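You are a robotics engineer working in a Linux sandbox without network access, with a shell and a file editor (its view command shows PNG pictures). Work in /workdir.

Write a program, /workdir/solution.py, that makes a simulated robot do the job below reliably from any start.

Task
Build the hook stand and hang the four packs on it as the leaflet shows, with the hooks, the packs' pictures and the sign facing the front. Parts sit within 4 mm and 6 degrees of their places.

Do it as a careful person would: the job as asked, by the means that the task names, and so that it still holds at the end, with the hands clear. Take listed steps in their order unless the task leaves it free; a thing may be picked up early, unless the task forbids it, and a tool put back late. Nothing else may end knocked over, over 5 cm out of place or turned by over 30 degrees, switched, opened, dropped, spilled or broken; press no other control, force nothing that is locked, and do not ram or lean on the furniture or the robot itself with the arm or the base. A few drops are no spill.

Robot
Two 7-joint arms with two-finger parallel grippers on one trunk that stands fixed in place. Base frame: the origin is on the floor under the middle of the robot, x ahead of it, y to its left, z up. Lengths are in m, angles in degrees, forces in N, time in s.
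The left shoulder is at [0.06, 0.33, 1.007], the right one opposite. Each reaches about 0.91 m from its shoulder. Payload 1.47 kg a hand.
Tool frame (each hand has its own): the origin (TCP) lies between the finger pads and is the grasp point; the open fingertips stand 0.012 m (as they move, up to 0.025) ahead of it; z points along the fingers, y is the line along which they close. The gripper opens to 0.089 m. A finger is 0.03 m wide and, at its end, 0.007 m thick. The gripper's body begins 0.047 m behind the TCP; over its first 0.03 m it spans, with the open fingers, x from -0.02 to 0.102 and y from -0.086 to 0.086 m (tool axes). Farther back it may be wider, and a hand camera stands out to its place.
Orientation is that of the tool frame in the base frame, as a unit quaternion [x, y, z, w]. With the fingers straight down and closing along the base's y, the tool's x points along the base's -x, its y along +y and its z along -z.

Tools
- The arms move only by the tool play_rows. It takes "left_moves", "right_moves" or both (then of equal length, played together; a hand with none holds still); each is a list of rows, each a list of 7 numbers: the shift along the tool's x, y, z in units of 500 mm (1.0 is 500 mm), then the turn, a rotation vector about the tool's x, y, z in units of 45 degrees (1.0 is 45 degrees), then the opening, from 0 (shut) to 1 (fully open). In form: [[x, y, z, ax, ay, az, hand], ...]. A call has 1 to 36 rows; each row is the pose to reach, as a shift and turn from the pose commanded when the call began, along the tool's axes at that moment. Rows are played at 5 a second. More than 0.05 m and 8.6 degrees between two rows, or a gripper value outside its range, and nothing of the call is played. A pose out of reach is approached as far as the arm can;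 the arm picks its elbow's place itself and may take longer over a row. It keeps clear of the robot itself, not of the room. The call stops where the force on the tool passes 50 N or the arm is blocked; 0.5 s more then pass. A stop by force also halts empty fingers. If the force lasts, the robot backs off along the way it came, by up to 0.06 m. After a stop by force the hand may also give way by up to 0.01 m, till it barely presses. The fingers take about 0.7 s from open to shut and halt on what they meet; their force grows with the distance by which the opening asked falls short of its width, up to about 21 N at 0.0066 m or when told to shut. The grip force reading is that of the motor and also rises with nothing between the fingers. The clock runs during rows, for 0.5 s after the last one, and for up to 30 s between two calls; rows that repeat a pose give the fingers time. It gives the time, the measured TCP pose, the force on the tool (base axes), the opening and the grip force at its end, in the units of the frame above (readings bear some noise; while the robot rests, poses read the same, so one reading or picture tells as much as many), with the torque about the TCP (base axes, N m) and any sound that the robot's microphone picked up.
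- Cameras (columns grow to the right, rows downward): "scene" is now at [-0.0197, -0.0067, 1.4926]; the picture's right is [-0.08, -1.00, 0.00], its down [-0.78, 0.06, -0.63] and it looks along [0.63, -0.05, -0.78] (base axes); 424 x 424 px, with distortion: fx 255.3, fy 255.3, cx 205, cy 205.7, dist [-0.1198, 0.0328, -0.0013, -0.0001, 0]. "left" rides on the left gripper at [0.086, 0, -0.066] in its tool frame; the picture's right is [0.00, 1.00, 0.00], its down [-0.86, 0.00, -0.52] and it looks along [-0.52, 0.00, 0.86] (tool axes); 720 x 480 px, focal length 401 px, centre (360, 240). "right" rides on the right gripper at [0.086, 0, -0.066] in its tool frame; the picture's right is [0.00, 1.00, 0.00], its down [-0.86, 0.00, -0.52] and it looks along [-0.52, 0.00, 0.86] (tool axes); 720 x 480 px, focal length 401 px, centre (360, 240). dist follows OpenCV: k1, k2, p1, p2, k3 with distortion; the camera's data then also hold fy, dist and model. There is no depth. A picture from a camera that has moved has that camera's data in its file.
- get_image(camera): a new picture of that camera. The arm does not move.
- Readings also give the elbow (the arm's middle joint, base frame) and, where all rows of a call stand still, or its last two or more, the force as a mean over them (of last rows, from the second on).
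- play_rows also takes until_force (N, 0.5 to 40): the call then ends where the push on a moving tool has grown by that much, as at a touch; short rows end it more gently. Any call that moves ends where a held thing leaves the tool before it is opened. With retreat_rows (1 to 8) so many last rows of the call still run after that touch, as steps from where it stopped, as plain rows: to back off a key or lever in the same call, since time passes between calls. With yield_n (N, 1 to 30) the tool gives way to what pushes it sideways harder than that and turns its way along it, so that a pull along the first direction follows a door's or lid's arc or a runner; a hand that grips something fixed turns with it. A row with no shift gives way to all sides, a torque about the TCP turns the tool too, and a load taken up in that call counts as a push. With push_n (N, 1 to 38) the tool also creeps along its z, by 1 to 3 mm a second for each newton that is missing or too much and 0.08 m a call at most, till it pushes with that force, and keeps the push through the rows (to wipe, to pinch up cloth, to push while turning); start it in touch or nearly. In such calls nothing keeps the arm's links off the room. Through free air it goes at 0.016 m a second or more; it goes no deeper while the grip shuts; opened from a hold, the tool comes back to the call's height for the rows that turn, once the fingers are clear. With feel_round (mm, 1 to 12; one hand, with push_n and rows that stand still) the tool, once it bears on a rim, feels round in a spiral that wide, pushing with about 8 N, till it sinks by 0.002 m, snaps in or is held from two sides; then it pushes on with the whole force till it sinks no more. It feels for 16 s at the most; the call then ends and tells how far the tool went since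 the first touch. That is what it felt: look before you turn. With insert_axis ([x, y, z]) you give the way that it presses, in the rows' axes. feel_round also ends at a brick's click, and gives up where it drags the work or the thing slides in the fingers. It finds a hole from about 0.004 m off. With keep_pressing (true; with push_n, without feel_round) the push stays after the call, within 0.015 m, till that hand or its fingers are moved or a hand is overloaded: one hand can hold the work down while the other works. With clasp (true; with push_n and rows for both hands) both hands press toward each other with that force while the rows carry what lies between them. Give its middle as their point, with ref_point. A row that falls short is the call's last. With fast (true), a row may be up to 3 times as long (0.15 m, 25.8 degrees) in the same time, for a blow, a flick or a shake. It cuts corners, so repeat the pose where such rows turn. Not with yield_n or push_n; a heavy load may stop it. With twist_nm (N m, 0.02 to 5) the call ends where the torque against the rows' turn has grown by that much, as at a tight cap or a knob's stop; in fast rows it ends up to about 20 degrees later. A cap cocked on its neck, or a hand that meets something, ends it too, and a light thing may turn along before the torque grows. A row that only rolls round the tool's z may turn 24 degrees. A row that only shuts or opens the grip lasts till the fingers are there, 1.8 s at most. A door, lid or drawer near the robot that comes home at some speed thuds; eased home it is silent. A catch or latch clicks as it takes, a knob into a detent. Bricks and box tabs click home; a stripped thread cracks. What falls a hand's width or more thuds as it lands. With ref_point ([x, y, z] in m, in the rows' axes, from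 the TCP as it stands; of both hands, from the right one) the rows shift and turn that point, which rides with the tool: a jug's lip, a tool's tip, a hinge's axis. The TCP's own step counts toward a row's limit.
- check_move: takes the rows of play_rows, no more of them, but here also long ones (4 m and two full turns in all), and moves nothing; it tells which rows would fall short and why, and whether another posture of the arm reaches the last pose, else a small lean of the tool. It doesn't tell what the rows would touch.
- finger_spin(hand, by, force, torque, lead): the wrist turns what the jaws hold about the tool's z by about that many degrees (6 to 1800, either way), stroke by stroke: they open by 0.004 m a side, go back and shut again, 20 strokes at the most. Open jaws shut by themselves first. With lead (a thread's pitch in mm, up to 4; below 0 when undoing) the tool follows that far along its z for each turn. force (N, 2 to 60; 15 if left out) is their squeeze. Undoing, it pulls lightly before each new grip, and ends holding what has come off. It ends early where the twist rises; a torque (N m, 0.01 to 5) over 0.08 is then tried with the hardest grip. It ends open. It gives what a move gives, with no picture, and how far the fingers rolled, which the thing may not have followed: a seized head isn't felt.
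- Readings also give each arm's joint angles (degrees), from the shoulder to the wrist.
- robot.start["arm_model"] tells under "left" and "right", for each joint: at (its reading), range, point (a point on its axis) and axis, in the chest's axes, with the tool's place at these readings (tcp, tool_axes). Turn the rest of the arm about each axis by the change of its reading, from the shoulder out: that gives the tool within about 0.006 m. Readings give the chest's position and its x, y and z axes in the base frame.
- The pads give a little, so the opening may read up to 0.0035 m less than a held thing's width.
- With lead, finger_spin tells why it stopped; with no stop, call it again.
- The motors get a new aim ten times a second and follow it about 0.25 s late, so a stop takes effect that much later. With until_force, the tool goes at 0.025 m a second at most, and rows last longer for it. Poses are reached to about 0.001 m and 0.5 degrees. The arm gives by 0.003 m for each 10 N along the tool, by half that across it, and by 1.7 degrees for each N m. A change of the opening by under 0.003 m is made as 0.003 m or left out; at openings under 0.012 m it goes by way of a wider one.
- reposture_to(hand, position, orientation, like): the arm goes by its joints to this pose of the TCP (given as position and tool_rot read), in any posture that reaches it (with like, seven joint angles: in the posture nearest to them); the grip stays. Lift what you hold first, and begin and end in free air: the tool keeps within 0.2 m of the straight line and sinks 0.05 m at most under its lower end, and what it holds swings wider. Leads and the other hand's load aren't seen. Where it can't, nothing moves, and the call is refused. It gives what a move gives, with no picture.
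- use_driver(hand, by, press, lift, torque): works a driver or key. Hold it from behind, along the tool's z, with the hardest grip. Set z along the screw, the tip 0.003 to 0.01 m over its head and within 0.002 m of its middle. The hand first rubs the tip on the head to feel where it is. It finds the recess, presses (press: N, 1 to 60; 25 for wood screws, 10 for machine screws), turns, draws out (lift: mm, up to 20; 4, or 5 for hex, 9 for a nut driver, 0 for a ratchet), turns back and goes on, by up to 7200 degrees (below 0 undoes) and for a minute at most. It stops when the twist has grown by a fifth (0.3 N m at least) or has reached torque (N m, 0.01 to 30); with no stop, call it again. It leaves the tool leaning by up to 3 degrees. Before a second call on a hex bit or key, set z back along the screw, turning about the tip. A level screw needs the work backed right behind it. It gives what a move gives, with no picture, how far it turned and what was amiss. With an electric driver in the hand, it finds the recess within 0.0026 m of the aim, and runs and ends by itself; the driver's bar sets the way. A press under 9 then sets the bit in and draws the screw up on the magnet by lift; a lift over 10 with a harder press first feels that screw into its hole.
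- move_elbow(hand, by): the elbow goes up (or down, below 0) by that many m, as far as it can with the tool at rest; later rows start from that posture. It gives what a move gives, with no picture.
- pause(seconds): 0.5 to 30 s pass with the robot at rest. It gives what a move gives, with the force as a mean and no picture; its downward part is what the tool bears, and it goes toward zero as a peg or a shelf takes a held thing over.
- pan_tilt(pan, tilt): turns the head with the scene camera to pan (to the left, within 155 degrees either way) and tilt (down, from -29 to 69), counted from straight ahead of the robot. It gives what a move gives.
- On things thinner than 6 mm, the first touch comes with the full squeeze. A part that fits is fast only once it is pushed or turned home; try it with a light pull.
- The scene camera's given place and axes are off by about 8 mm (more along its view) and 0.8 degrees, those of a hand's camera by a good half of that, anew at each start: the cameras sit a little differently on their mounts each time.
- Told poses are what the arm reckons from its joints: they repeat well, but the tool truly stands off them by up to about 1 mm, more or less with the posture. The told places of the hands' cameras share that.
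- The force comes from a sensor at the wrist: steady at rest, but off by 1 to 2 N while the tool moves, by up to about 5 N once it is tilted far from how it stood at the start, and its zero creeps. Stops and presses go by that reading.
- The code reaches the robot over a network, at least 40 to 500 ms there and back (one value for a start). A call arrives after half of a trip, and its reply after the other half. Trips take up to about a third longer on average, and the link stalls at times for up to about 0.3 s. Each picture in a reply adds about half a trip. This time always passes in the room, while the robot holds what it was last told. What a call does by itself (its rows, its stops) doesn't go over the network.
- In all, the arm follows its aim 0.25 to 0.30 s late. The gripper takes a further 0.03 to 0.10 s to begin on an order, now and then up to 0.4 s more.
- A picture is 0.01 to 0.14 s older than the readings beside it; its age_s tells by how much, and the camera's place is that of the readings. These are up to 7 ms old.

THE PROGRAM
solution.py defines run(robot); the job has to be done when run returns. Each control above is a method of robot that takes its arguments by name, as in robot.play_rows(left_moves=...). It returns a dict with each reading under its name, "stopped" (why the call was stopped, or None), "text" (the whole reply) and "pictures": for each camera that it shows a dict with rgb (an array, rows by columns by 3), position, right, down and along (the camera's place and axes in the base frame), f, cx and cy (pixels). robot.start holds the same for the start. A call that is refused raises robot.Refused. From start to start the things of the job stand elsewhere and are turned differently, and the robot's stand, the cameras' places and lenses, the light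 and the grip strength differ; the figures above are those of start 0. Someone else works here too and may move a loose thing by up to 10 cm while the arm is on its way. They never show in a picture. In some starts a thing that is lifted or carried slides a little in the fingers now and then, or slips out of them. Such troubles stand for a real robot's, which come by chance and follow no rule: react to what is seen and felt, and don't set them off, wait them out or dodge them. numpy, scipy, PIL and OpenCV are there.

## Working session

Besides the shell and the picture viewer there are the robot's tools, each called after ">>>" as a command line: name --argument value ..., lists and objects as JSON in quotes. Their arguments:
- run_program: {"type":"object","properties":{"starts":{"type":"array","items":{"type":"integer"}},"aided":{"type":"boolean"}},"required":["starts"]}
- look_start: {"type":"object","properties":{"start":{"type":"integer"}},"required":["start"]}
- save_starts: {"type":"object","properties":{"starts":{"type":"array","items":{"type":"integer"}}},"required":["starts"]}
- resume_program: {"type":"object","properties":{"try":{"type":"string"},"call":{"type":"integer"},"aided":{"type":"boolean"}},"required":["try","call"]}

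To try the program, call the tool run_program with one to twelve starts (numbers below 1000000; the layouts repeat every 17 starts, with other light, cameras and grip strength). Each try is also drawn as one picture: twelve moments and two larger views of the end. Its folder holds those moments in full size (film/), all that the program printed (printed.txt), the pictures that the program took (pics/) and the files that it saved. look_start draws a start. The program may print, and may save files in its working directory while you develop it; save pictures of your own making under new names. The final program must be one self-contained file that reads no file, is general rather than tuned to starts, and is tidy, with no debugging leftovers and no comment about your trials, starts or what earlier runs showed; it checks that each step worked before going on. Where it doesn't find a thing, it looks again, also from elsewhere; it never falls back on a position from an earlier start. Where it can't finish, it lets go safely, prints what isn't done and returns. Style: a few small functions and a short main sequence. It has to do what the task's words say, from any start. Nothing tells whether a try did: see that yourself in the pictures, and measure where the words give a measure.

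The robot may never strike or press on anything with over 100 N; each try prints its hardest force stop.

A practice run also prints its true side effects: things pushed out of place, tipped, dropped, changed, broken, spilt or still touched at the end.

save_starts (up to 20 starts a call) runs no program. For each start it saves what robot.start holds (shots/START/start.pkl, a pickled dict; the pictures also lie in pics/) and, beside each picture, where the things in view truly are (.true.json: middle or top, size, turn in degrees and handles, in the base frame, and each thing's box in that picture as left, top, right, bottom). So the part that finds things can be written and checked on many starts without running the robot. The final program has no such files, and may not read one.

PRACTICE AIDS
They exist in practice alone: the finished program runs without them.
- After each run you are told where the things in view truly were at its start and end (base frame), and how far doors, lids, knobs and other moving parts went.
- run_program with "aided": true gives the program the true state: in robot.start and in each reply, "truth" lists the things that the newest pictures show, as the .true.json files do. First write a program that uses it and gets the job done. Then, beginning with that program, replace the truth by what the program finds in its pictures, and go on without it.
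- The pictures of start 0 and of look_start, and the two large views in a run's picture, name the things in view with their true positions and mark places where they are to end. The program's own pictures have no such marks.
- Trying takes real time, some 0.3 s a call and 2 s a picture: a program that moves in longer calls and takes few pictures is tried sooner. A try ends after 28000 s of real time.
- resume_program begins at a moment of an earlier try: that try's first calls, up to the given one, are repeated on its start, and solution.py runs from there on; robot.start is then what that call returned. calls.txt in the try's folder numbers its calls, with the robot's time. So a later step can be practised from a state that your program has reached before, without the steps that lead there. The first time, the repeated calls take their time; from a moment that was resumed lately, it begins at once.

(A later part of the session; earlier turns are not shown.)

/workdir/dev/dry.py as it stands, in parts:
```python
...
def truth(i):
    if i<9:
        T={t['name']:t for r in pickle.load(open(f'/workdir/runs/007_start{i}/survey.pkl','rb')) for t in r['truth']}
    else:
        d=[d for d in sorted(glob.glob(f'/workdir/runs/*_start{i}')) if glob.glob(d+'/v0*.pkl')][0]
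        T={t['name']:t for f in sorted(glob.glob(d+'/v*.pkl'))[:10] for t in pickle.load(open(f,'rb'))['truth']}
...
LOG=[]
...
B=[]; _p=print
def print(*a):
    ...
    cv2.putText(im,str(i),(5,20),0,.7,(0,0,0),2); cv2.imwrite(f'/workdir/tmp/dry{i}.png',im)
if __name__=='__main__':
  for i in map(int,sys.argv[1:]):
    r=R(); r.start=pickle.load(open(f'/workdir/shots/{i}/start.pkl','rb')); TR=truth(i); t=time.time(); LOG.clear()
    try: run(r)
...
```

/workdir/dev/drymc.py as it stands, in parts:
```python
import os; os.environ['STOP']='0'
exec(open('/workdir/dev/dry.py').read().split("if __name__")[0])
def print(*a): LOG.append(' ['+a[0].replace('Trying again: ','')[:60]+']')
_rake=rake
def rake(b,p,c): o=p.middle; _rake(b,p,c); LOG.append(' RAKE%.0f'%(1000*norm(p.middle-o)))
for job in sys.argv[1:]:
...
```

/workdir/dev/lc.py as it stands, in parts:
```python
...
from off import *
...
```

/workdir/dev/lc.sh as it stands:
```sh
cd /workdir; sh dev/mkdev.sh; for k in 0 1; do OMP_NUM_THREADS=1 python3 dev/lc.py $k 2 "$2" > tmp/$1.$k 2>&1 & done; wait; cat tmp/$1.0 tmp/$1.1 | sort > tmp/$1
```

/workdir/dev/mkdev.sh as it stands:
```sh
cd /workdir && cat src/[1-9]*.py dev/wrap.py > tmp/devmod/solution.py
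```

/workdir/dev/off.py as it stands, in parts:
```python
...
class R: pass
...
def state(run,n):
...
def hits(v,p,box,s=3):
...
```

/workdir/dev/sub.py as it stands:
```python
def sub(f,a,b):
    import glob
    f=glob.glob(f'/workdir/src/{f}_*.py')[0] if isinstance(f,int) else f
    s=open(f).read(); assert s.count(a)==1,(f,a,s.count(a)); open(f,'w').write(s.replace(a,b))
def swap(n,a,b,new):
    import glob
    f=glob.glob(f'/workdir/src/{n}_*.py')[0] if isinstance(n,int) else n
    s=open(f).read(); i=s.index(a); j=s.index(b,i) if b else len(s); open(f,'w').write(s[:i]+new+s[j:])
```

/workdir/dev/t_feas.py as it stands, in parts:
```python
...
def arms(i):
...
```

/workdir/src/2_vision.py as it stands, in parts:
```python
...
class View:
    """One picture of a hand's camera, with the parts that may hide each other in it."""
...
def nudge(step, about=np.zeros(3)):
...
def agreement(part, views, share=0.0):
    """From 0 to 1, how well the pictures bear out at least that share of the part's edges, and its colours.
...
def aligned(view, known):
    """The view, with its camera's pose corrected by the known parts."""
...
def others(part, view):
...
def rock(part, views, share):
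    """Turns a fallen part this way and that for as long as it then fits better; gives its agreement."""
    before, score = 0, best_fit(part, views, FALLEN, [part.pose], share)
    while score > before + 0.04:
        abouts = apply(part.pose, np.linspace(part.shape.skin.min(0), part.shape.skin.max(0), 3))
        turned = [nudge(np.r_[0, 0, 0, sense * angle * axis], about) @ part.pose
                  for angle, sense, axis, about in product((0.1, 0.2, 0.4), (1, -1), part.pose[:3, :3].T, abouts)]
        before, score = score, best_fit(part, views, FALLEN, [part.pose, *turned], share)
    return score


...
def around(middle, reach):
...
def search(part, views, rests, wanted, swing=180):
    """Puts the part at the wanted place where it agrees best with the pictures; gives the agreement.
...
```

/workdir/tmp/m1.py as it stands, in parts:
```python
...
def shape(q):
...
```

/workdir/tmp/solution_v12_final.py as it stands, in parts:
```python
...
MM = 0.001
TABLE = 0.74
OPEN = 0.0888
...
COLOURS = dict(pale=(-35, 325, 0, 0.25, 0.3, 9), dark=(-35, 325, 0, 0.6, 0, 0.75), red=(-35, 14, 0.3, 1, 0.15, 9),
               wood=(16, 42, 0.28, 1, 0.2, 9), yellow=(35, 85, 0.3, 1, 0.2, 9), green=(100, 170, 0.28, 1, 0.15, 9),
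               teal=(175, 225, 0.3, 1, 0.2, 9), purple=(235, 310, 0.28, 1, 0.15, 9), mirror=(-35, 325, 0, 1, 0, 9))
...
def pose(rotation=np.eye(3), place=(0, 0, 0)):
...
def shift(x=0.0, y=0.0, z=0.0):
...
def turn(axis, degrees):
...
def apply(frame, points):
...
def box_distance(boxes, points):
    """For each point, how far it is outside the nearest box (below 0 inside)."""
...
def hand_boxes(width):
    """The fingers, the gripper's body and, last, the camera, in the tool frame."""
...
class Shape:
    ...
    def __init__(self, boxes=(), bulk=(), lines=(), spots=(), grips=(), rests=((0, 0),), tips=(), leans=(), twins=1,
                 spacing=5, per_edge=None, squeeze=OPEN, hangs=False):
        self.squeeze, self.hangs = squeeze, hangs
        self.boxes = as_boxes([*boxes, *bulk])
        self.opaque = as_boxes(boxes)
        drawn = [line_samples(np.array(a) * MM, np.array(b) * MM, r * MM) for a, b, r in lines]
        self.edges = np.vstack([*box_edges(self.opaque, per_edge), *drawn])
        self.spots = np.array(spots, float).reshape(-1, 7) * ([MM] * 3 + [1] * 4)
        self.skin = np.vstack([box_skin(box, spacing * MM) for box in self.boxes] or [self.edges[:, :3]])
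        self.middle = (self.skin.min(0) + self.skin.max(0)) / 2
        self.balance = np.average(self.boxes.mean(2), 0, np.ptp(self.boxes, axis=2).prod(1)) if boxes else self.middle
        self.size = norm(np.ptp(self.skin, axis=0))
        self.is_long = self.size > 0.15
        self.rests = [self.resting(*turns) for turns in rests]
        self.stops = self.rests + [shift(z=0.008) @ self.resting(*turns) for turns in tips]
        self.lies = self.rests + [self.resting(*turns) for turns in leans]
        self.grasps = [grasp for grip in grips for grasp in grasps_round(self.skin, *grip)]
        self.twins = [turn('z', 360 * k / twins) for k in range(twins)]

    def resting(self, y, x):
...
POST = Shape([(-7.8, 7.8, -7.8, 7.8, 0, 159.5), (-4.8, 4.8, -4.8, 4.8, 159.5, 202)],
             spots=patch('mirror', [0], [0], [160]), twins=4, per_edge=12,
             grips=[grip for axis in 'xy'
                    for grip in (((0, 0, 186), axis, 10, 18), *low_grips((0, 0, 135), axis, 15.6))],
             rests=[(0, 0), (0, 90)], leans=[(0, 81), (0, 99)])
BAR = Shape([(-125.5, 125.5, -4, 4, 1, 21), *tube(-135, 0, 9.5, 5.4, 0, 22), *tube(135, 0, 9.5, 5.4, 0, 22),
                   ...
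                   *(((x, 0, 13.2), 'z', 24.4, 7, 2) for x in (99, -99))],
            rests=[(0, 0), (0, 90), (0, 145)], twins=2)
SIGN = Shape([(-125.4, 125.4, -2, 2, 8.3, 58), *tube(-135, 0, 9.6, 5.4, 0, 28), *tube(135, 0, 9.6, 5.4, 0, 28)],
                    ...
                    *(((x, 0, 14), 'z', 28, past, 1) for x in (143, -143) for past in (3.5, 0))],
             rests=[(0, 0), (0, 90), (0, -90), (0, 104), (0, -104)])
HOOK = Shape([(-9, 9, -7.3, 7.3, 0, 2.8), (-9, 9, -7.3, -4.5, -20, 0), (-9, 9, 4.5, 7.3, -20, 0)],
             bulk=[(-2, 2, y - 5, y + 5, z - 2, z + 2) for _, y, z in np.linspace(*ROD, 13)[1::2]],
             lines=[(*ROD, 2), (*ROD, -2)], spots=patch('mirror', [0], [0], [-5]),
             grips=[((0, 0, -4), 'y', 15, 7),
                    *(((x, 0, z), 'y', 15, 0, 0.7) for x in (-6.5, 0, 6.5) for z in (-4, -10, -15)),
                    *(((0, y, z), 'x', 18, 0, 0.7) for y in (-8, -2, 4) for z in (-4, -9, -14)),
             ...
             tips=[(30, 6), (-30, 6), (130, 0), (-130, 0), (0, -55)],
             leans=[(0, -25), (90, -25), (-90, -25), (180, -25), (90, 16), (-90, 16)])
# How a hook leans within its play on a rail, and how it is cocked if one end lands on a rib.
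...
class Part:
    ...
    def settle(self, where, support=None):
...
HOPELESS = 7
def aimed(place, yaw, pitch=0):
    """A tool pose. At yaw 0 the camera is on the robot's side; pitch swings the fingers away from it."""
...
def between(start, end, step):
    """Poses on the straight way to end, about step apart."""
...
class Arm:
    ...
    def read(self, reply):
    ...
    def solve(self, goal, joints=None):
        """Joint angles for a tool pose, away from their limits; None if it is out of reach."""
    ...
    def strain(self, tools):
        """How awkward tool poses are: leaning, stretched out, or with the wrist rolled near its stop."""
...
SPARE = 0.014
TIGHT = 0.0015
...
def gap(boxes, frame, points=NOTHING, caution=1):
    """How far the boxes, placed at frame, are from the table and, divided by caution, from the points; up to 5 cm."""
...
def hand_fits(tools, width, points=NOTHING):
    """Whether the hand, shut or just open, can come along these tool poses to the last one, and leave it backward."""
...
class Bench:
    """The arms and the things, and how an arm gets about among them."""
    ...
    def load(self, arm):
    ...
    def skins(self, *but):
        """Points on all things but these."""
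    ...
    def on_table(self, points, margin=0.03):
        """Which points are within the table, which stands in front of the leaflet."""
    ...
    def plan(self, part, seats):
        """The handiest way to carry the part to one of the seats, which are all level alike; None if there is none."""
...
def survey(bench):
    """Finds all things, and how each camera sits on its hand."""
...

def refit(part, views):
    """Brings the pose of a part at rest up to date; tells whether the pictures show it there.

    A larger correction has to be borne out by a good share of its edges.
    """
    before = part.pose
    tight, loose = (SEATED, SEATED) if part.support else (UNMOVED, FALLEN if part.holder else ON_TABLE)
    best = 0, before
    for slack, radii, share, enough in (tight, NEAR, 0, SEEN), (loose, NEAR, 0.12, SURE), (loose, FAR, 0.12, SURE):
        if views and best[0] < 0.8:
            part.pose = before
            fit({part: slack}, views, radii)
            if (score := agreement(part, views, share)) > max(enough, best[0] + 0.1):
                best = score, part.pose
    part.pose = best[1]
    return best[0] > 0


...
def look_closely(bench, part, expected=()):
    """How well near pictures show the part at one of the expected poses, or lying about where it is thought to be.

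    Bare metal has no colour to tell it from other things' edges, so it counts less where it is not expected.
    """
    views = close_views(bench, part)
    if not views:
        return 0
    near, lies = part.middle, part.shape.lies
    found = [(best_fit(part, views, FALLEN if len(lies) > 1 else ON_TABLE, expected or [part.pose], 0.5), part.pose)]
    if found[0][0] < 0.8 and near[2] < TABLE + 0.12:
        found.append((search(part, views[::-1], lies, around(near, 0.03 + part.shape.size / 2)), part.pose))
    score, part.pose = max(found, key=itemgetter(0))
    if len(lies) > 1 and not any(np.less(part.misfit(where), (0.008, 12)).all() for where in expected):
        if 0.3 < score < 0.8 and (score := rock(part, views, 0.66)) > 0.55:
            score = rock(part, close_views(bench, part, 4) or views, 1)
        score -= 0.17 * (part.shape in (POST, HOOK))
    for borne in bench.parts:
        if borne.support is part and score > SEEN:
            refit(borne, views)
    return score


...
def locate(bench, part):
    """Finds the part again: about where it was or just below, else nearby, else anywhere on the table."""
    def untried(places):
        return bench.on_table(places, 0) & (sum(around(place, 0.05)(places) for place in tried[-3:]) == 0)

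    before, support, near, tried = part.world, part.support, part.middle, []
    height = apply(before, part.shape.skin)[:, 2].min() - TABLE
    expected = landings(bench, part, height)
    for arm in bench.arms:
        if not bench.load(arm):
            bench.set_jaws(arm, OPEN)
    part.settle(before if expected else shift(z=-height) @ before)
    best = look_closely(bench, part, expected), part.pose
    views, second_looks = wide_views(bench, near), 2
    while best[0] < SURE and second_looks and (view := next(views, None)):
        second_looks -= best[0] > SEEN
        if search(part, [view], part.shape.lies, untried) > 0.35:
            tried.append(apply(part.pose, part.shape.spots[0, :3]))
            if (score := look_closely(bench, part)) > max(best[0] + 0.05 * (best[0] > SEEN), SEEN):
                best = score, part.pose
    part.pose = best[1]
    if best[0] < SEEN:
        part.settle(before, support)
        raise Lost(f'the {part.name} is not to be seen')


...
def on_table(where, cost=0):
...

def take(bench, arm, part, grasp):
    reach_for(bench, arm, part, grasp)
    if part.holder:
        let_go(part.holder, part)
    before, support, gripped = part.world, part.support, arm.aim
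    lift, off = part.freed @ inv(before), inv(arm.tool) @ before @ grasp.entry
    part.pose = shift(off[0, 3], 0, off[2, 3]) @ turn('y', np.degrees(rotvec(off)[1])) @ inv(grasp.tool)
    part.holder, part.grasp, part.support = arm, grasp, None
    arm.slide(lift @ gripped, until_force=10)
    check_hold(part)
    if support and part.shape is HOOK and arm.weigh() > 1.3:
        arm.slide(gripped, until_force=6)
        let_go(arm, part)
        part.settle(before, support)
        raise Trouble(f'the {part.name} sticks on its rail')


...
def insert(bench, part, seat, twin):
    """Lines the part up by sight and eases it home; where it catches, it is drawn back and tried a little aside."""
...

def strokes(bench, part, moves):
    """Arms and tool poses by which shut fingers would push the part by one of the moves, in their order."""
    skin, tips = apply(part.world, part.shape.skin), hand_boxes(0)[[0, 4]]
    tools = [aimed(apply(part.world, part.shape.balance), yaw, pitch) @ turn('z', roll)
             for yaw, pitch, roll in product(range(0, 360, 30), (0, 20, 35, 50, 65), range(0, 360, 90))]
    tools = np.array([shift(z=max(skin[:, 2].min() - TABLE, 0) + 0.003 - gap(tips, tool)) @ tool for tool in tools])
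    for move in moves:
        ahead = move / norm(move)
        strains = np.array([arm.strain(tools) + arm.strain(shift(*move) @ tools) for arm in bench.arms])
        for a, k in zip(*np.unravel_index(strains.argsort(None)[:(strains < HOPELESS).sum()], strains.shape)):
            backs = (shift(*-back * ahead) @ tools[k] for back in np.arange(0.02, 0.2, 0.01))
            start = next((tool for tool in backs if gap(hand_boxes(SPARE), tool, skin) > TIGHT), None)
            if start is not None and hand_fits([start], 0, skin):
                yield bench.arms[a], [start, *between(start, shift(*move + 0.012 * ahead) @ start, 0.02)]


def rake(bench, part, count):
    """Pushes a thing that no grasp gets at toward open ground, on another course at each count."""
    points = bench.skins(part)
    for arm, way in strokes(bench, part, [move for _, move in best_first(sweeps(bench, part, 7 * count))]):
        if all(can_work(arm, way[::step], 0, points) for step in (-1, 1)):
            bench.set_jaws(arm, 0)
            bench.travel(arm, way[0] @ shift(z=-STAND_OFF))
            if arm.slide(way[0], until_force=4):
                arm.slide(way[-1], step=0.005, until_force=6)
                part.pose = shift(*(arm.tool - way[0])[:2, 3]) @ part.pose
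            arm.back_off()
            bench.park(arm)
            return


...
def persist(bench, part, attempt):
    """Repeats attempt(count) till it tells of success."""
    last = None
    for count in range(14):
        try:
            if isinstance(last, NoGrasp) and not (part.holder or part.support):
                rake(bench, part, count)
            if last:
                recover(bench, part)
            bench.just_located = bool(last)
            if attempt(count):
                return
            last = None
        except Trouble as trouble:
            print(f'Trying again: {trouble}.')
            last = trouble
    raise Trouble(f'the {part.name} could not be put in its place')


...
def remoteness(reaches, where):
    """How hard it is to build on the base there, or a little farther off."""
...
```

```bash
cd /workdir && cat runs/055_start143/pics/376_left.json; cat > tmp/e.py <<'EOF'
exec(open('dev/sub.py').read())
sub(1, "        self.is_long = self.size > 0.15\n", "        self.is_long, self.has_back = self.size > 0.15, self.spots[:, 4].any()\n")
sub(2, "[part.pose, *turned], share)", "[part.pose, part.pose @ turn('z', 180), *turned], share)")
sub(5, '''def refit(part, views):
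''', '''def turn_about(part, views):
    """Turns a part with a printed front back to front if the pictures show it so; tells whether they do."""
    before, score = part.pose, agreement(part, views)
    part.pose = before @ turn('z', 180)
    if not part.shape.has_back or agreement(part, views) < score + 0.15:
        part.pose = before
    return part.pose is not before


def refit(part, views):
''')
sub(5, "    return best[0] > 0\n", "    return best[0] > 0 and not turn_about(part, views)\n")
EOF
python3 tmp/e.py; sh dev/mkdev.sh
cat > dev/clean.py <<'EOF'
from off import *
import json
def pic(run,n):
    f=glob.glob(f'/workdir/runs/{run}/pics/{n:03d}_*.png')[0]; P=json.load(open(f[:-3]+'json')); P['rgb']=cv2.imread(f)[...,::-1]; return f.split('_')[-1][:-4],P
def cview(b,run,n,width=OPEN):
    side,P=pic(run,n); a=b.arms[side=='right']; a.width=width; v=View(a,P,b.parts); v.n=n; return v
def cstate(run):
    r=R(); r.start=pickle.load(open(f'/workdir/shots/{int(run.split("start")[1])%17}/start.pkl','rb')); b=Bench(r)
    N=iter(sorted({int(f.split('/')[-1].split('_')[0]) for f in glob.glob(f'/workdir/runs/{run}/pics/*.png')})[1:])
    S.look_round=lambda b,arm,aside=0:[cview(b,run,next(N)) for _ in range(4)]
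    survey(b); return b
EOF
cat > tmp/t.py <<'EOF'
import sys; sys.path.insert(0,'/workdir/dev')
from clean import *
run='055_start139'; b=cstate(run); p=b.packs[2]
V=[cview(b,run,n) for n in (514,517,519,523,526,531)]
print(search(p,[cview(b,run,511)],p.shape.lies,around((.6,0),.6)))
S.close_views=lambda b,p,count=2: V[:2] if count==2 else V[2:]
print(look_closely(b,p), [round(agreement(p,[v]),2) for v in V]); T=p.pose; p.pose=T@turn('z',180); print([round(agreement(p,[v]),2) for v in V])
for n,w in ((552,.035),(558,.054),(572,.05),(578,.054),(603,.05),(700,.02),(703,.02)):
    v=cview(b,run,n,w); s=search(p,[v],p.shape.lies if n<600 else [shift(z=.826)],around((.6,0),.8)); a=agreement(p,[v]); p.pose=p.pose@turn('z',180); print(n,'%.2f %.2f %.2f'%(s,a,agreement(p,[v])),p.pose[2,:3])
EOF
OMP_NUM_THREADS=1 timeout 300 python3 tmp/t.py
```

```text
{"position": [0.6432, 0.4373, 1.0587], "right": [0.8673, -0.4978, 0.0031], "down": [-0.4284, -0.7431, 0.5142], "along": [-0.2537, -0.4473, -0.8577], "f": 400.7, "cx": 360.0, "cy": 240.0, "age_s": 0.028}0.7286821705426356
0.8156329651656754 [np.float64(0.75), np.float64(0.93), np.float64(0.93), np.float64(0.96), np.float64(0.57), np.float64(0.7)]
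[np.float64(0.7), np.float64(0.93), np.float64(0.93), np.float64(0.96), np.float64(0.86), np.float64(0.7)]
552 0.96 0.96 0.96 [-1.  0.  0.]
558 0.95 0.95 0.95 [-1. -0. -0.]
572 0.98 0.98 0.98 [-0. -0.  1.]
578 0.95 0.95 0.51 [-0.  0.  1.]
603 0.79 0.79 0.39 [-0. -0.  1.]
700 0.54 0.54 0.54 [-0.  0.  1.]
703 0.05 0.05 0.05 [0. 0. 1.]
```

```bash
cd /workdir && cat > tmp/t.py <<'EOF'
import sys; sys.path.insert(0,'/workdir/dev')
from clean import *
run='055_start143'; b=cstate(run); p=b.hooks[1]
for q in b.posts+b.hooks[:1]+[b.base,b.bar,b.sign]: q.settle(shift(0,0,0))
V=[cview(b,run,n) for n in (384,388)]
for w in V: aligned(w,[o for o in others(p,w)])
S.close_views=lambda b,p,count=2: V if count==2 else []
W=p.world; L=list(HOOK.lies)
for extra in ([],[(0,35)],[(y,x) for y in range(0,360,30) for x in (-35,-15,5,25,45)]):
    HOOK.lies=L+[HOOK.resting(*e) for e in extra]; p.settle(W); t=time.time()
    print(len(extra),look_closely(b,p),p.middle*1000,np.round(p.pose[2,:3],2).tolist(),time.time()-t)
cv2.imwrite('/workdir/tmp/a.png',np.hstack([hits(w,p,(600,600)) for w in V]))
EOF
OMP_NUM_THREADS=1 timeout 300 python3 tmp/t.py
```

```text
0 0.1798233215547703 [523.8 311.6 782.4] [-0.03, 0.01, 1.0] 2.5175859928131104
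1 0.7317543859649123 [519.6 311.8 779. ] [-0.0, 0.6, 0.8] 1.2541942596435547
60 0.6707407407407407 [520.4 309.9 777.2] [0.02, 0.66, 0.75] 4.486553430557251
```

View /workdir/tmp/a.png

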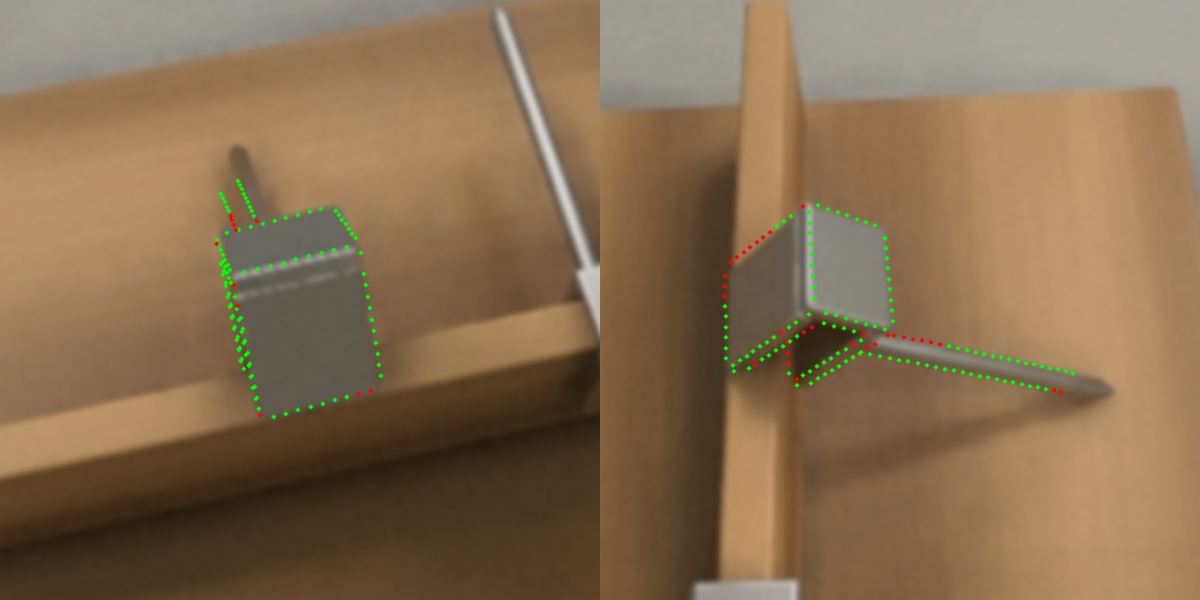

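```bash
cd /workdir && python3 dev/lcs.py lcD | tail -42 | cut -c1-90; grep hook tmp/lcD | awk '$4=="pos" && ($6>=8 || $5<0.6)'; ls dev; head -30 dev/lcmk.py 2>/dev/null
```

```text
bar {'right_no': 1, 'right_seen': 3, 'right_sure': 19, 'wrong_no': 1}
hook {'neg_no': 37, 'neg_seen': 1, 'neg_sure': 1, 'right_seen': 4, 'right_sure': 68, 'wron
pack {'neg_no': 6, 'neg_sure': 6, 'right_seen': 1, 'right_sure': 13, 'wrong_no': 3}
post {'neg_no': 26, 'neg_seen': 1, 'neg_sure': 1, 'right_no': 1, 'right_seen': 4, 'right_s
sign {'neg_no': 6, 'neg_sure': 1, 'right_sure': 7}
secs 664
031_start1 post_1 157 -> pos 0.01 204 tilt 3/90
031_start1 post_1 166 -> pos 0.44 1 tilt 91/90
031_start13 hook_2 1492 -> neg 0.49 -1 tilt 112/None
031_start13 hook_2 770 -> pos 0.50 778 tilt 89/90
031_start2 hook_3 1464 -> neg 0.62 -1 tilt 3/None
031_start6 cross_bar 114 -> pos 0.44 1 tilt 140/144
031_start6 cross_bar 144 -> pos 0.18 132 tilt 90/144
031_start9 post_1 64 -> pos 0.05 235 tilt 2/95
033_start1 post_1 206 -> pos 0.58 0 tilt 91/90
035_start6 cross_bar 119 -> pos 0.47 1 tilt 139/144
036_start0 red_pack 504 -> neg 0.84 -1 tilt 0/None
036_start0 yellow_pack 112 -> pos 0.03 167 tilt 2/90
036_start12 green_pack 166 -> neg 0.95 -1 tilt 0/None
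036_start12 sign 74 -> neg 0.80 -1 tilt 77/None
036_start15 green_pack 570 -> pos 0.00 145 tilt 6/90
036_start15 post_2 206 -> pos 0.02 199 tilt 3/90
036_start15 post_2 222 -> pos 0.59 1 tilt 90/90
036_start15 purple_pack 660 -> neg 0.94 -1 tilt 0/None
036_start15 yellow_pack 515 -> neg 0.90 -1 tilt 0/None
036_start5 green_pack 522 -> neg 0.94 -1 tilt 0/None
036_start5 purple_pack 631 -> pos 0.00 150 tilt 5/90
036_start8 purple_pack 724 -> neg 0.83 -1 tilt 0/None
040_start10 cross_bar 321 -> pos 0.48 1 tilt 89/90
040_start10 cross_bar 68 -> pos 0.51 1 tilt 85/90
040_start10 post_1 135 -> pos -0.01 212 tilt 1/90
040_start2 post_1 195 -> pos 0.03 201 tilt 1/102
040_start2 post_1 240 -> neg 0.52 -1 tilt 82/None
040_start4 hook_1 1022 -> pos 0.52 9 tilt 87/90
040_start4 post_1 187 -> pos 0.06 224 tilt 3/90
040_start4 post_1 198 -> pos 0.29 64 tilt 89/90
040_start7 post_1 206 -> neg 0.77 -1 tilt 0/None
042_start1 post_1 209 -> pos 0.49 2 tilt 91/90
042_start1 post_1 239 -> pos 0.55 1 tilt 91/90
050_start126 purple_pack 611 -> pos 0.59 1 tilt 90/90
031_start13 hook_2 1041 pos 0.34 775 tilt 156/90 4s
031_start13 hook_2 770 pos 0.50 778 tilt 89/90 6s
031_start13 hook_2 809 pos 0.36 803 tilt 87/90 4s
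031_start13 hook_2 883 pos 0.14 753 tilt 88/90 3s
031_start13 hook_2 993 pos 0.09 759 tilt 6/90 2s
031_start9 hook_4 281 pos 0.30 54 tilt 21/90 3s
040_start14 hook_2 414 pos 0.58 2 tilt 90/90 6s
040_start14 hook_2 521 pos 0.47 4 tilt 1/0 5s
040_start4 hook_1 1022 pos 0.52 9 tilt 87/90 4s
040_start4 hook_4 389 pos 0.59 2 tilt 89/90 5s
040_start7 hook_4 772 pos 0.56 2 tilt 6/7 4s
clean.py
crop.py
dims.py
dry.py
dry.sh
dryfall.py
dryfall.sh
drymc.py
dryswing.py
exp1.py
exp1b.py
exp2.py
found.py
held.py
hist.py
inj.sh
inject.py
layouts.py
lc.py
lc.sh
lc_cases.py
lcs.py
lib0.py
lib1.py
mc.sh
measure.py
mk.sh
mkdev.sh
mont.py
off.py
ortho.py
ov.py
packs.py
pm.py
pt.py
res.sh
resume.py
rf.py
rs.sh
seg.sh
slides.py
st.py
sub.py
sv.py
t_col.py
t_feas.py
t_survey.py
tl.sh
tr.sh
why.py
wrap.py
x.sh
```

```bash
cd /workdir && cat > tmp/e.py <<'EOF'
exec(open('dev/sub.py').read())
sub(1, "leans=[(0, -25), (90, -25), (-90, -25), (180, -25), (90, 16), (-90, 16)])", "leans=product(range(0, 360, 45), (-45, -25, -8, 18, 36)))")
EOF
python3 tmp/e.py; timeout 570 sh dev/lc.sh lcE 'hook'; python3 dev/lcs.py lcC lcE
```

```text
hook {'neg_no': 38, 'neg_sure': 1, 'right_seen': 4, 'right_sure': 68, 'wrong_no': 5, 'wrong_seen': 2}
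secs 357
hook {'neg_no': 38, 'neg_sure': 1, 'right_seen': 4, 'right_sure': 69, 'wrong_no': 6}
secs 762
031_start13 hook_2 770 0.50 778 -> pos 0.37 778 tilt 90/90
040_start4 hook_1 1022 0.52 9 -> pos 0.72 2 tilt 90/90
```

```bash
cd /workdir && cat dev/lc_cases.py
```

```text
import glob,re,pickle,os,numpy as np
N=dict(cross='cross bar',sign='offer sign',red='hair tie pack',green='dental floss pack',yellow='plaster pack',purple='lip balm pack',post='stand post',hook='display hook')
C=[]; seen=set()
for d in sorted(glob.glob('/workdir/runs/0[3-9]*')):
    if not glob.glob(d+'/v*.pkl'): continue
    V=sorted(int(f.split('/v')[-1][:-4]) for f in glob.glob(d+'/v*.pkl')); cur=None; done=set()
    for l in open(d+'/printed.txt'):
        m=re.match(r'#\d+ LOCATE (.*)',l)
        if m: cur=m.group(1); first=True; continue
        if 'located' in l or 'PLAN' in l: cur=None
        m=re.match(r'  v(\d+) best (.*) 2 (\S+) \[',l)
        if not(m and cur and cur==m.group(2) and cur.split()[0] in N): continue
        n=int(m.group(1))
        if n in done or n not in V: continue
        p=V[V.index(n)-1]; done|={n,p}; f,first=first,False
        D=pickle.load(open(f'{d}/v{n:03d}.pkl','rb')); P={a[0]:a for a in D['parts']}; T=P[cur][1]
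        if not D['truth'] or T[2,3]>.87: continue
        c=[t for t in D['truth'] if t['name']==N[cur.split()[0]] and t['centre'][2]<.8 and (t['tilt']>8 or t['centre'][2]<.775) and np.linalg.norm(np.array(t['centre'][:2])-T[:2,3])<(.07 if 'hook' in cur else .16)]
        key=(d,cur,tuple(np.rint(T[:3,3]*50)))
        if key in seen: continue
        seen.add(key); C.append((os.path.basename(d),cur,p,n,f,c[0] if c else None))
pickle.dump(C,open('/workdir/tmp/lc.pkl','wb'))
import collections; print(collections.Counter((c[1].split()[-1] if 'pack' in c[1] else c[1].split()[0],bool(c[5])) for c in C))
```

```bash
cd /workdir && cat > dev/wide.py <<'EOF'
import sys; sys.path.insert(0,'/workdir/dev')
from off import *
import os
S.print=lambda *a,**k:None
C=[]
for d in sorted(glob.glob('/workdir/runs/0[3-9]*')):
    if not glob.glob(d+'/v*.pkl'): continue
    for blk in open(d+'/printed.txt').read().split('LOCATE ')[1:]:
        if blk.startswith('hook'):
            for n in list(dict.fromkeys(re.findall(r'v(\d+) best hook \d 1 ',blk)))[:2]: C.append((os.path.basename(d),blk[:6],int(n)))
k=int(sys.argv[1]); SETS=[HOOK.rests,HOOK.rests+[HOOK.resting(y,-25) for y in (0,90,-90,180)],HOOK.lies]
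for run,name,n in C[k::4]:
    b,v=state(run+'/',n); part=[q for q in b.parts if q.name==name][0]
    T=[t for t in S.TRUTH if t['name']=='display hook' and min(norm(h.middle-t['centre']) for h in b.hooks if h is not part)>.01]
    if not T: continue
    out=[]
    for L in SETS:
        t0=time.time(); s=search(part,[v],L,lambda p:b.on_table(p,0)); out.append('%.2f %4.0f %3.0fs |'%(s,norm(part.middle-T[0]['centre'])*1000,time.time()-t0))
    print(run,n,*out,T[0]['tilt'],flush=True)
EOF
for k in 0 3; do OMP_NUM_THREADS=1 timeout 550 python3 dev/wide.py $k > tmp/w.$k 2>&1 & done; wait; cat tmp/w.0 tmp/w.3
```

```text
031_start11 290 0.88    5   7s | 0.86    7  13s | 0.84  230  54s | 90
031_start11 465 0.91    7   4s | 0.91    7   8s | 0.94    8  37s | 167
031_start11 505 0.97    3   6s | 0.97    3  10s | 0.97    3  46s | 167
031_start11 578 0.96    5   5s | 0.96    5   8s | 0.96    5  36s | 167
031_start11 768 0.95    3   4s | 0.95    3   8s | 0.96    8  33s | 167
031_start11 816 0.97    3   5s | 0.97    3   9s | 0.97    3  40s | 167
031_start11 1091 0.91    4   6s | 0.91    4  11s | 0.91    4  52s | 90
031_start11 1347 0.68  395   3s | 0.67  623   6s | 0.81  646  29s | 90
031_start11 1489 0.77  218   5s | 0.77  218   9s | 0.97  271  41s | 90
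031_start11 416 0.90    0   5s | 0.90    0  10s | 0.90    0  46s | 167
031_start11 489 0.94    2   9s | 0.94    2  16s | 0.94    2  81s | 167
031_start11 544 0.85    6   8s | 0.85    6  14s | 0.92  672  67s | 167
031_start11 616 0.86    3   7s | 0.86    3  12s | 0.89    8  57s | 167
031_start11 800 0.91    2   8s | 0.91    2  13s | 0.90  266  66s | 167
031_start11 1010 0.67  192   5s | 0.67  192   8s | 0.85  299  39s | 167
031_start11 1313 0.74  221   5s | 0.74  221   8s | 0.90  249  38s | 90
```

```bash
cd /workdir && cat > tmp/e.py <<'EOF'
exec(open('dev/sub.py').read())
sub(1, "        self.is_long, self.has_back = self.size > 0.15, self.spots[:, 4].any()\n", """        self.is_long, self.has_back = self.size > 0.15, self.spots[:, 4].any()
        self.is_bare = list(COLOURS).index('mirror') in self.spots[:, 6]
""")
sub(1, "leans=[(0, 81), (0, 99)])", "leans=[(0, x) for x in (45, 58, 70, 81, 99, 110, 122, 135)])")
sub(1, "rests=[(0, 0), (0, 90), (0, 145)], twins=2)", "rests=[(0, 0), (0, 90), (0, 145)], leans=[(12, 0), *product((90, -90), (78, 62, 45))], twins=2)")
sub(1, "rests=[(0, 0), (0, 90), (0, -90), (0, 104), (0, -104)])", """rests=[(0, 0), (0, 90), (0, -90), (0, 104), (0, -104)],
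             leans=[(12, 0), (-12, 0), *product((90, -90), (77, -77, 55, -55))])""")
sub(5, "score -= 0.17 * (part.shape in (POST, HOOK))", "score -= 0.17 * part.shape.is_bare")
sub(5, "if search(part, [view], part.shape.lies, untried) > 0.35:", "if search(part, [view], part.shape.rests if part.shape.is_bare else part.shape.lies, untried) > 0.35:")
sub(6, '''def take(bench, arm, part, grasp):
''', '''def sidestep(bench, part):
    """The small level shift after which a part, just gripped, rises past the things beside and over it."""
    def room(aside):
        way = [shift(*aside * share) for share in (0.5, 1)] + [shift(*aside, z) for z in np.arange(0.003, 0.05, 0.003)]
        return sum(min(box_distance(boxes, apply(inv(step @ frame), points)).min(initial=1), 0.003)
                   for step in way for boxes, frame in solids) - 0.2 * norm(aside)

    solids = (part.shape.boxes, part.world), (hand_boxes(part.holder.width), part.holder.tool)
    points = bench.skins(part)
    points = points[around(part.middle, part.shape.size)(points)]
    return shift(*max(4 * MM * np.array(list(product(range(-4, 5), repeat=2))), key=room))


def take(bench, arm, part, grasp):
''')
sub(6, '''    arm.slide(lift @ gripped, until_force=10)
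''', '''    if not support:
        arm.slide(shift(z=MM) @ sidestep(bench, part) @ gripped, step=0.004, until_force=4)
    arm.slide(lift @ arm.aim, until_force=10)
''')
swap(6, 'def strokes(', 'def rake(', '''def strokes(bench, part, moves):
    """Arms and tool poses by which shut fingers would push the part by one of the moves, or else one of its ends."""
    skin, tips = apply(part.world, part.shape.skin), hand_boxes(0)[[0, 4]]
    balance = apply(part.world, part.shape.balance)
    ends = apply(part.world, np.linspace(part.shape.skin.min(0), part.shape.skin.max(0), 9)[[1, -2]])
    turns = [aimed((0, 0, 0), yaw, pitch) @ turn('z', roll)
             for yaw, pitch, roll in product(range(0, 360, 30), (0, 20, 35, 50, 65), range(0, 360, 90))]
    turns = [shift(z=max(skin[:, 2].min() - TABLE, 0) + 0.003 - gap(tips, tool)) @ tool for tool in turns]
    for point, move in product((balance, *ends), moves):
        ahead, tools = move / norm(move), shift(*point[:2]) @ turns
        strains = np.array([arm.strain(tools) + arm.strain(shift(*move) @ tools) for arm in bench.arms])
        for a, k in zip(*np.unravel_index(strains.argsort(None)[:(strains < HOPELESS).sum()], strains.shape)):
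            backs = (shift(*-back * ahead) @ tools[k] for back in np.arange(0.02, 0.2, 0.01))
            start = next((tool for tool in backs if gap(hand_boxes(SPARE), tool, skin) > TIGHT), None)
            if start is not None and hand_fits([start], 0, skin):
                yield bench.arms[a], [start, *between(start, shift(*move + 0.012 * ahead) @ start, 0.02)]


''')
EOF
python3 tmp/e.py
cat > dev/drymove.py <<'EOF'
import os; os.environ['STOP']='0'
exec(open('/workdir/dev/dry.py').read().split("if __name__")[0])
def print(*a): LOG.append(' ['+a[0].replace('Trying again: ','')[:14]+']')
_rake=rake
def rake(b,p,c):
    o=p.pose; G=[]; _s=Arm.slide
    def slide(a,g,**k): G.append(g); return _s(a,g,**k)
    Arm.slide=slide
    try: _rake(b,p,c)
    finally: Arm.slide=_s
    d=p.pose[:2,3]-o[:2,3]; LOG.append(' RAKE%.0f'%(1000*norm(d)))
    if norm(d)>0:
        T=o; f=G[0][:2,3]+.02*d/norm(d); r2=(p.shape.size/3.5)**2
        for _ in range(20):
            c=apply(T,p.shape.balance); r=f-c[:2]; q=np.array([-r[1],r[0]]); F=np.linalg.solve(np.eye(2)+np.outer(q,q)/r2,d/20)
            T=nudge(np.r_[F,0,0,0,q@F/r2],c)@T; f=f+d/20
        p.pose=T
def save(b): return [(p.pose,p.holder,p.support) for p in b.parts],[(a.joints,a.tool,a.aim,a.width,a.opening) for a in b.arms]
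def load(b,S):
    for p,s in zip(b.parts,S[0]): p.pose,p.holder,p.support=s
    for a,s in zip(b.arms,S[1]): a.joints,a.tool,a.aim,a.width,a.opening=s
_persist=persist; DONE=set(); BUSY=[]
def persist(b,p,attempt):
    if not BUSY and p.name not in DONE and p.name in TR and any(k in p.name for k in KINDS):
        DONE.add(p.name); S=save(b); BUSY.append(1); n=bad=0; f=sys._getframe(1); caller=f.f_code.co_name; args=[f.f_locals[v] for v in f.f_code.co_varnames[:f.f_code.co_argcount]]
        for d,a in [(.1,a) for a in range(0,360,30)]+[(.055,a) for a in range(15,360,60)]:
            T=shift(*d*turn('z',a)[:2,0])@p.pose; sk=apply(T,p.shape.skin)
            if not(b.on_table(sk,.01).all() and all(box_distance(q.shape.boxes,apply(inv(q.world),sk)).min()>.012 for q in b.parts if q is not p)): continue
            p.pose=T; LOG.clear(); t=time.time(); n+=1
            try:
                if not(caller=='place' and b.plan(p,[args[2]])): globals()[caller](*args)
                res='ok' if p is not b.base or remoteness(B[1],p.pose)<3 else 'FAIL remote %.1f'%remoteness(B[1],p.pose)
            except Exception as e: res='FAIL '+str(e)[14:50]
            if res!='ok' or '[' in ''.join(LOG): _p(i,p.name,d,a,np.int32(T[:2,3]*1000),''.join(LOG).replace('.','').replace('sss','').replace(' [no grasp takes]','')[:110],res,'%.0fs'%(time.time()-t),flush=True)
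            bad+=res!='ok'; load(b,S)
        _p(i,p.name,'TOTAL',bad,n,flush=True); BUSY.clear()
        if all(k in DONE for k in TR if any(q in k for q in KINDS)): raise StopIteration
    _persist(b,p,attempt)
KINDS=sys.argv[1].split(',')
for i in map(int,sys.argv[2:]):
    r=R(); r.start=pickle.load(open(f'/workdir/shots/{i}/start.pkl','rb')); TR=truth(i); DONE.clear()
    try: run(r)
    except StopIteration: pass
EOF
(OMP_NUM_THREADS=1 timeout 560 python3 dev/drymove.py bar 9 > tmp/m.0 2>&1 &  OMP_NUM_THREADS=1 timeout 560 python3 dev/drymove.py bar 0 1 2 3 4 5 6 7 8 10 11 12 13 14 15 16 > tmp/m.1 2>&1; wait); cat tmp/m.0 tmp/m.1
```

```text
9 cross bar 0.1 0 [874 110]  RAKE0 RAKE0 RAKE0 RAKE0 RAKE0 RAKE0 RAKE0 RAKE0 RAKE0 RAKE0 RAKE0 RAKE0 RAKE0 FAIL could not be put in its place 220s
9 cross bar 0.1 30 [860 160]  RAKE0 RAKE0 RAKE0 RAKE0 RAKE0 RAKE0 RAKE0 RAKE0 RAKE0 RAKE0 RAKE0 RAKE0 RAKE0 FAIL could not be put in its place 259s
9 cross bar 0.1 60 [824 196]  RAKE0 RAKE162 cros:l8@-105 ok 46s
0 cross bar TOTAL 0 6
1 cross bar TOTAL 0 2
2 cross bar TOTAL 0 2
3 cross bar TOTAL 0 7
4 cross bar TOTAL 0 12
5 cross bar TOTAL 0 12
6 cross bar TOTAL 0 7
```

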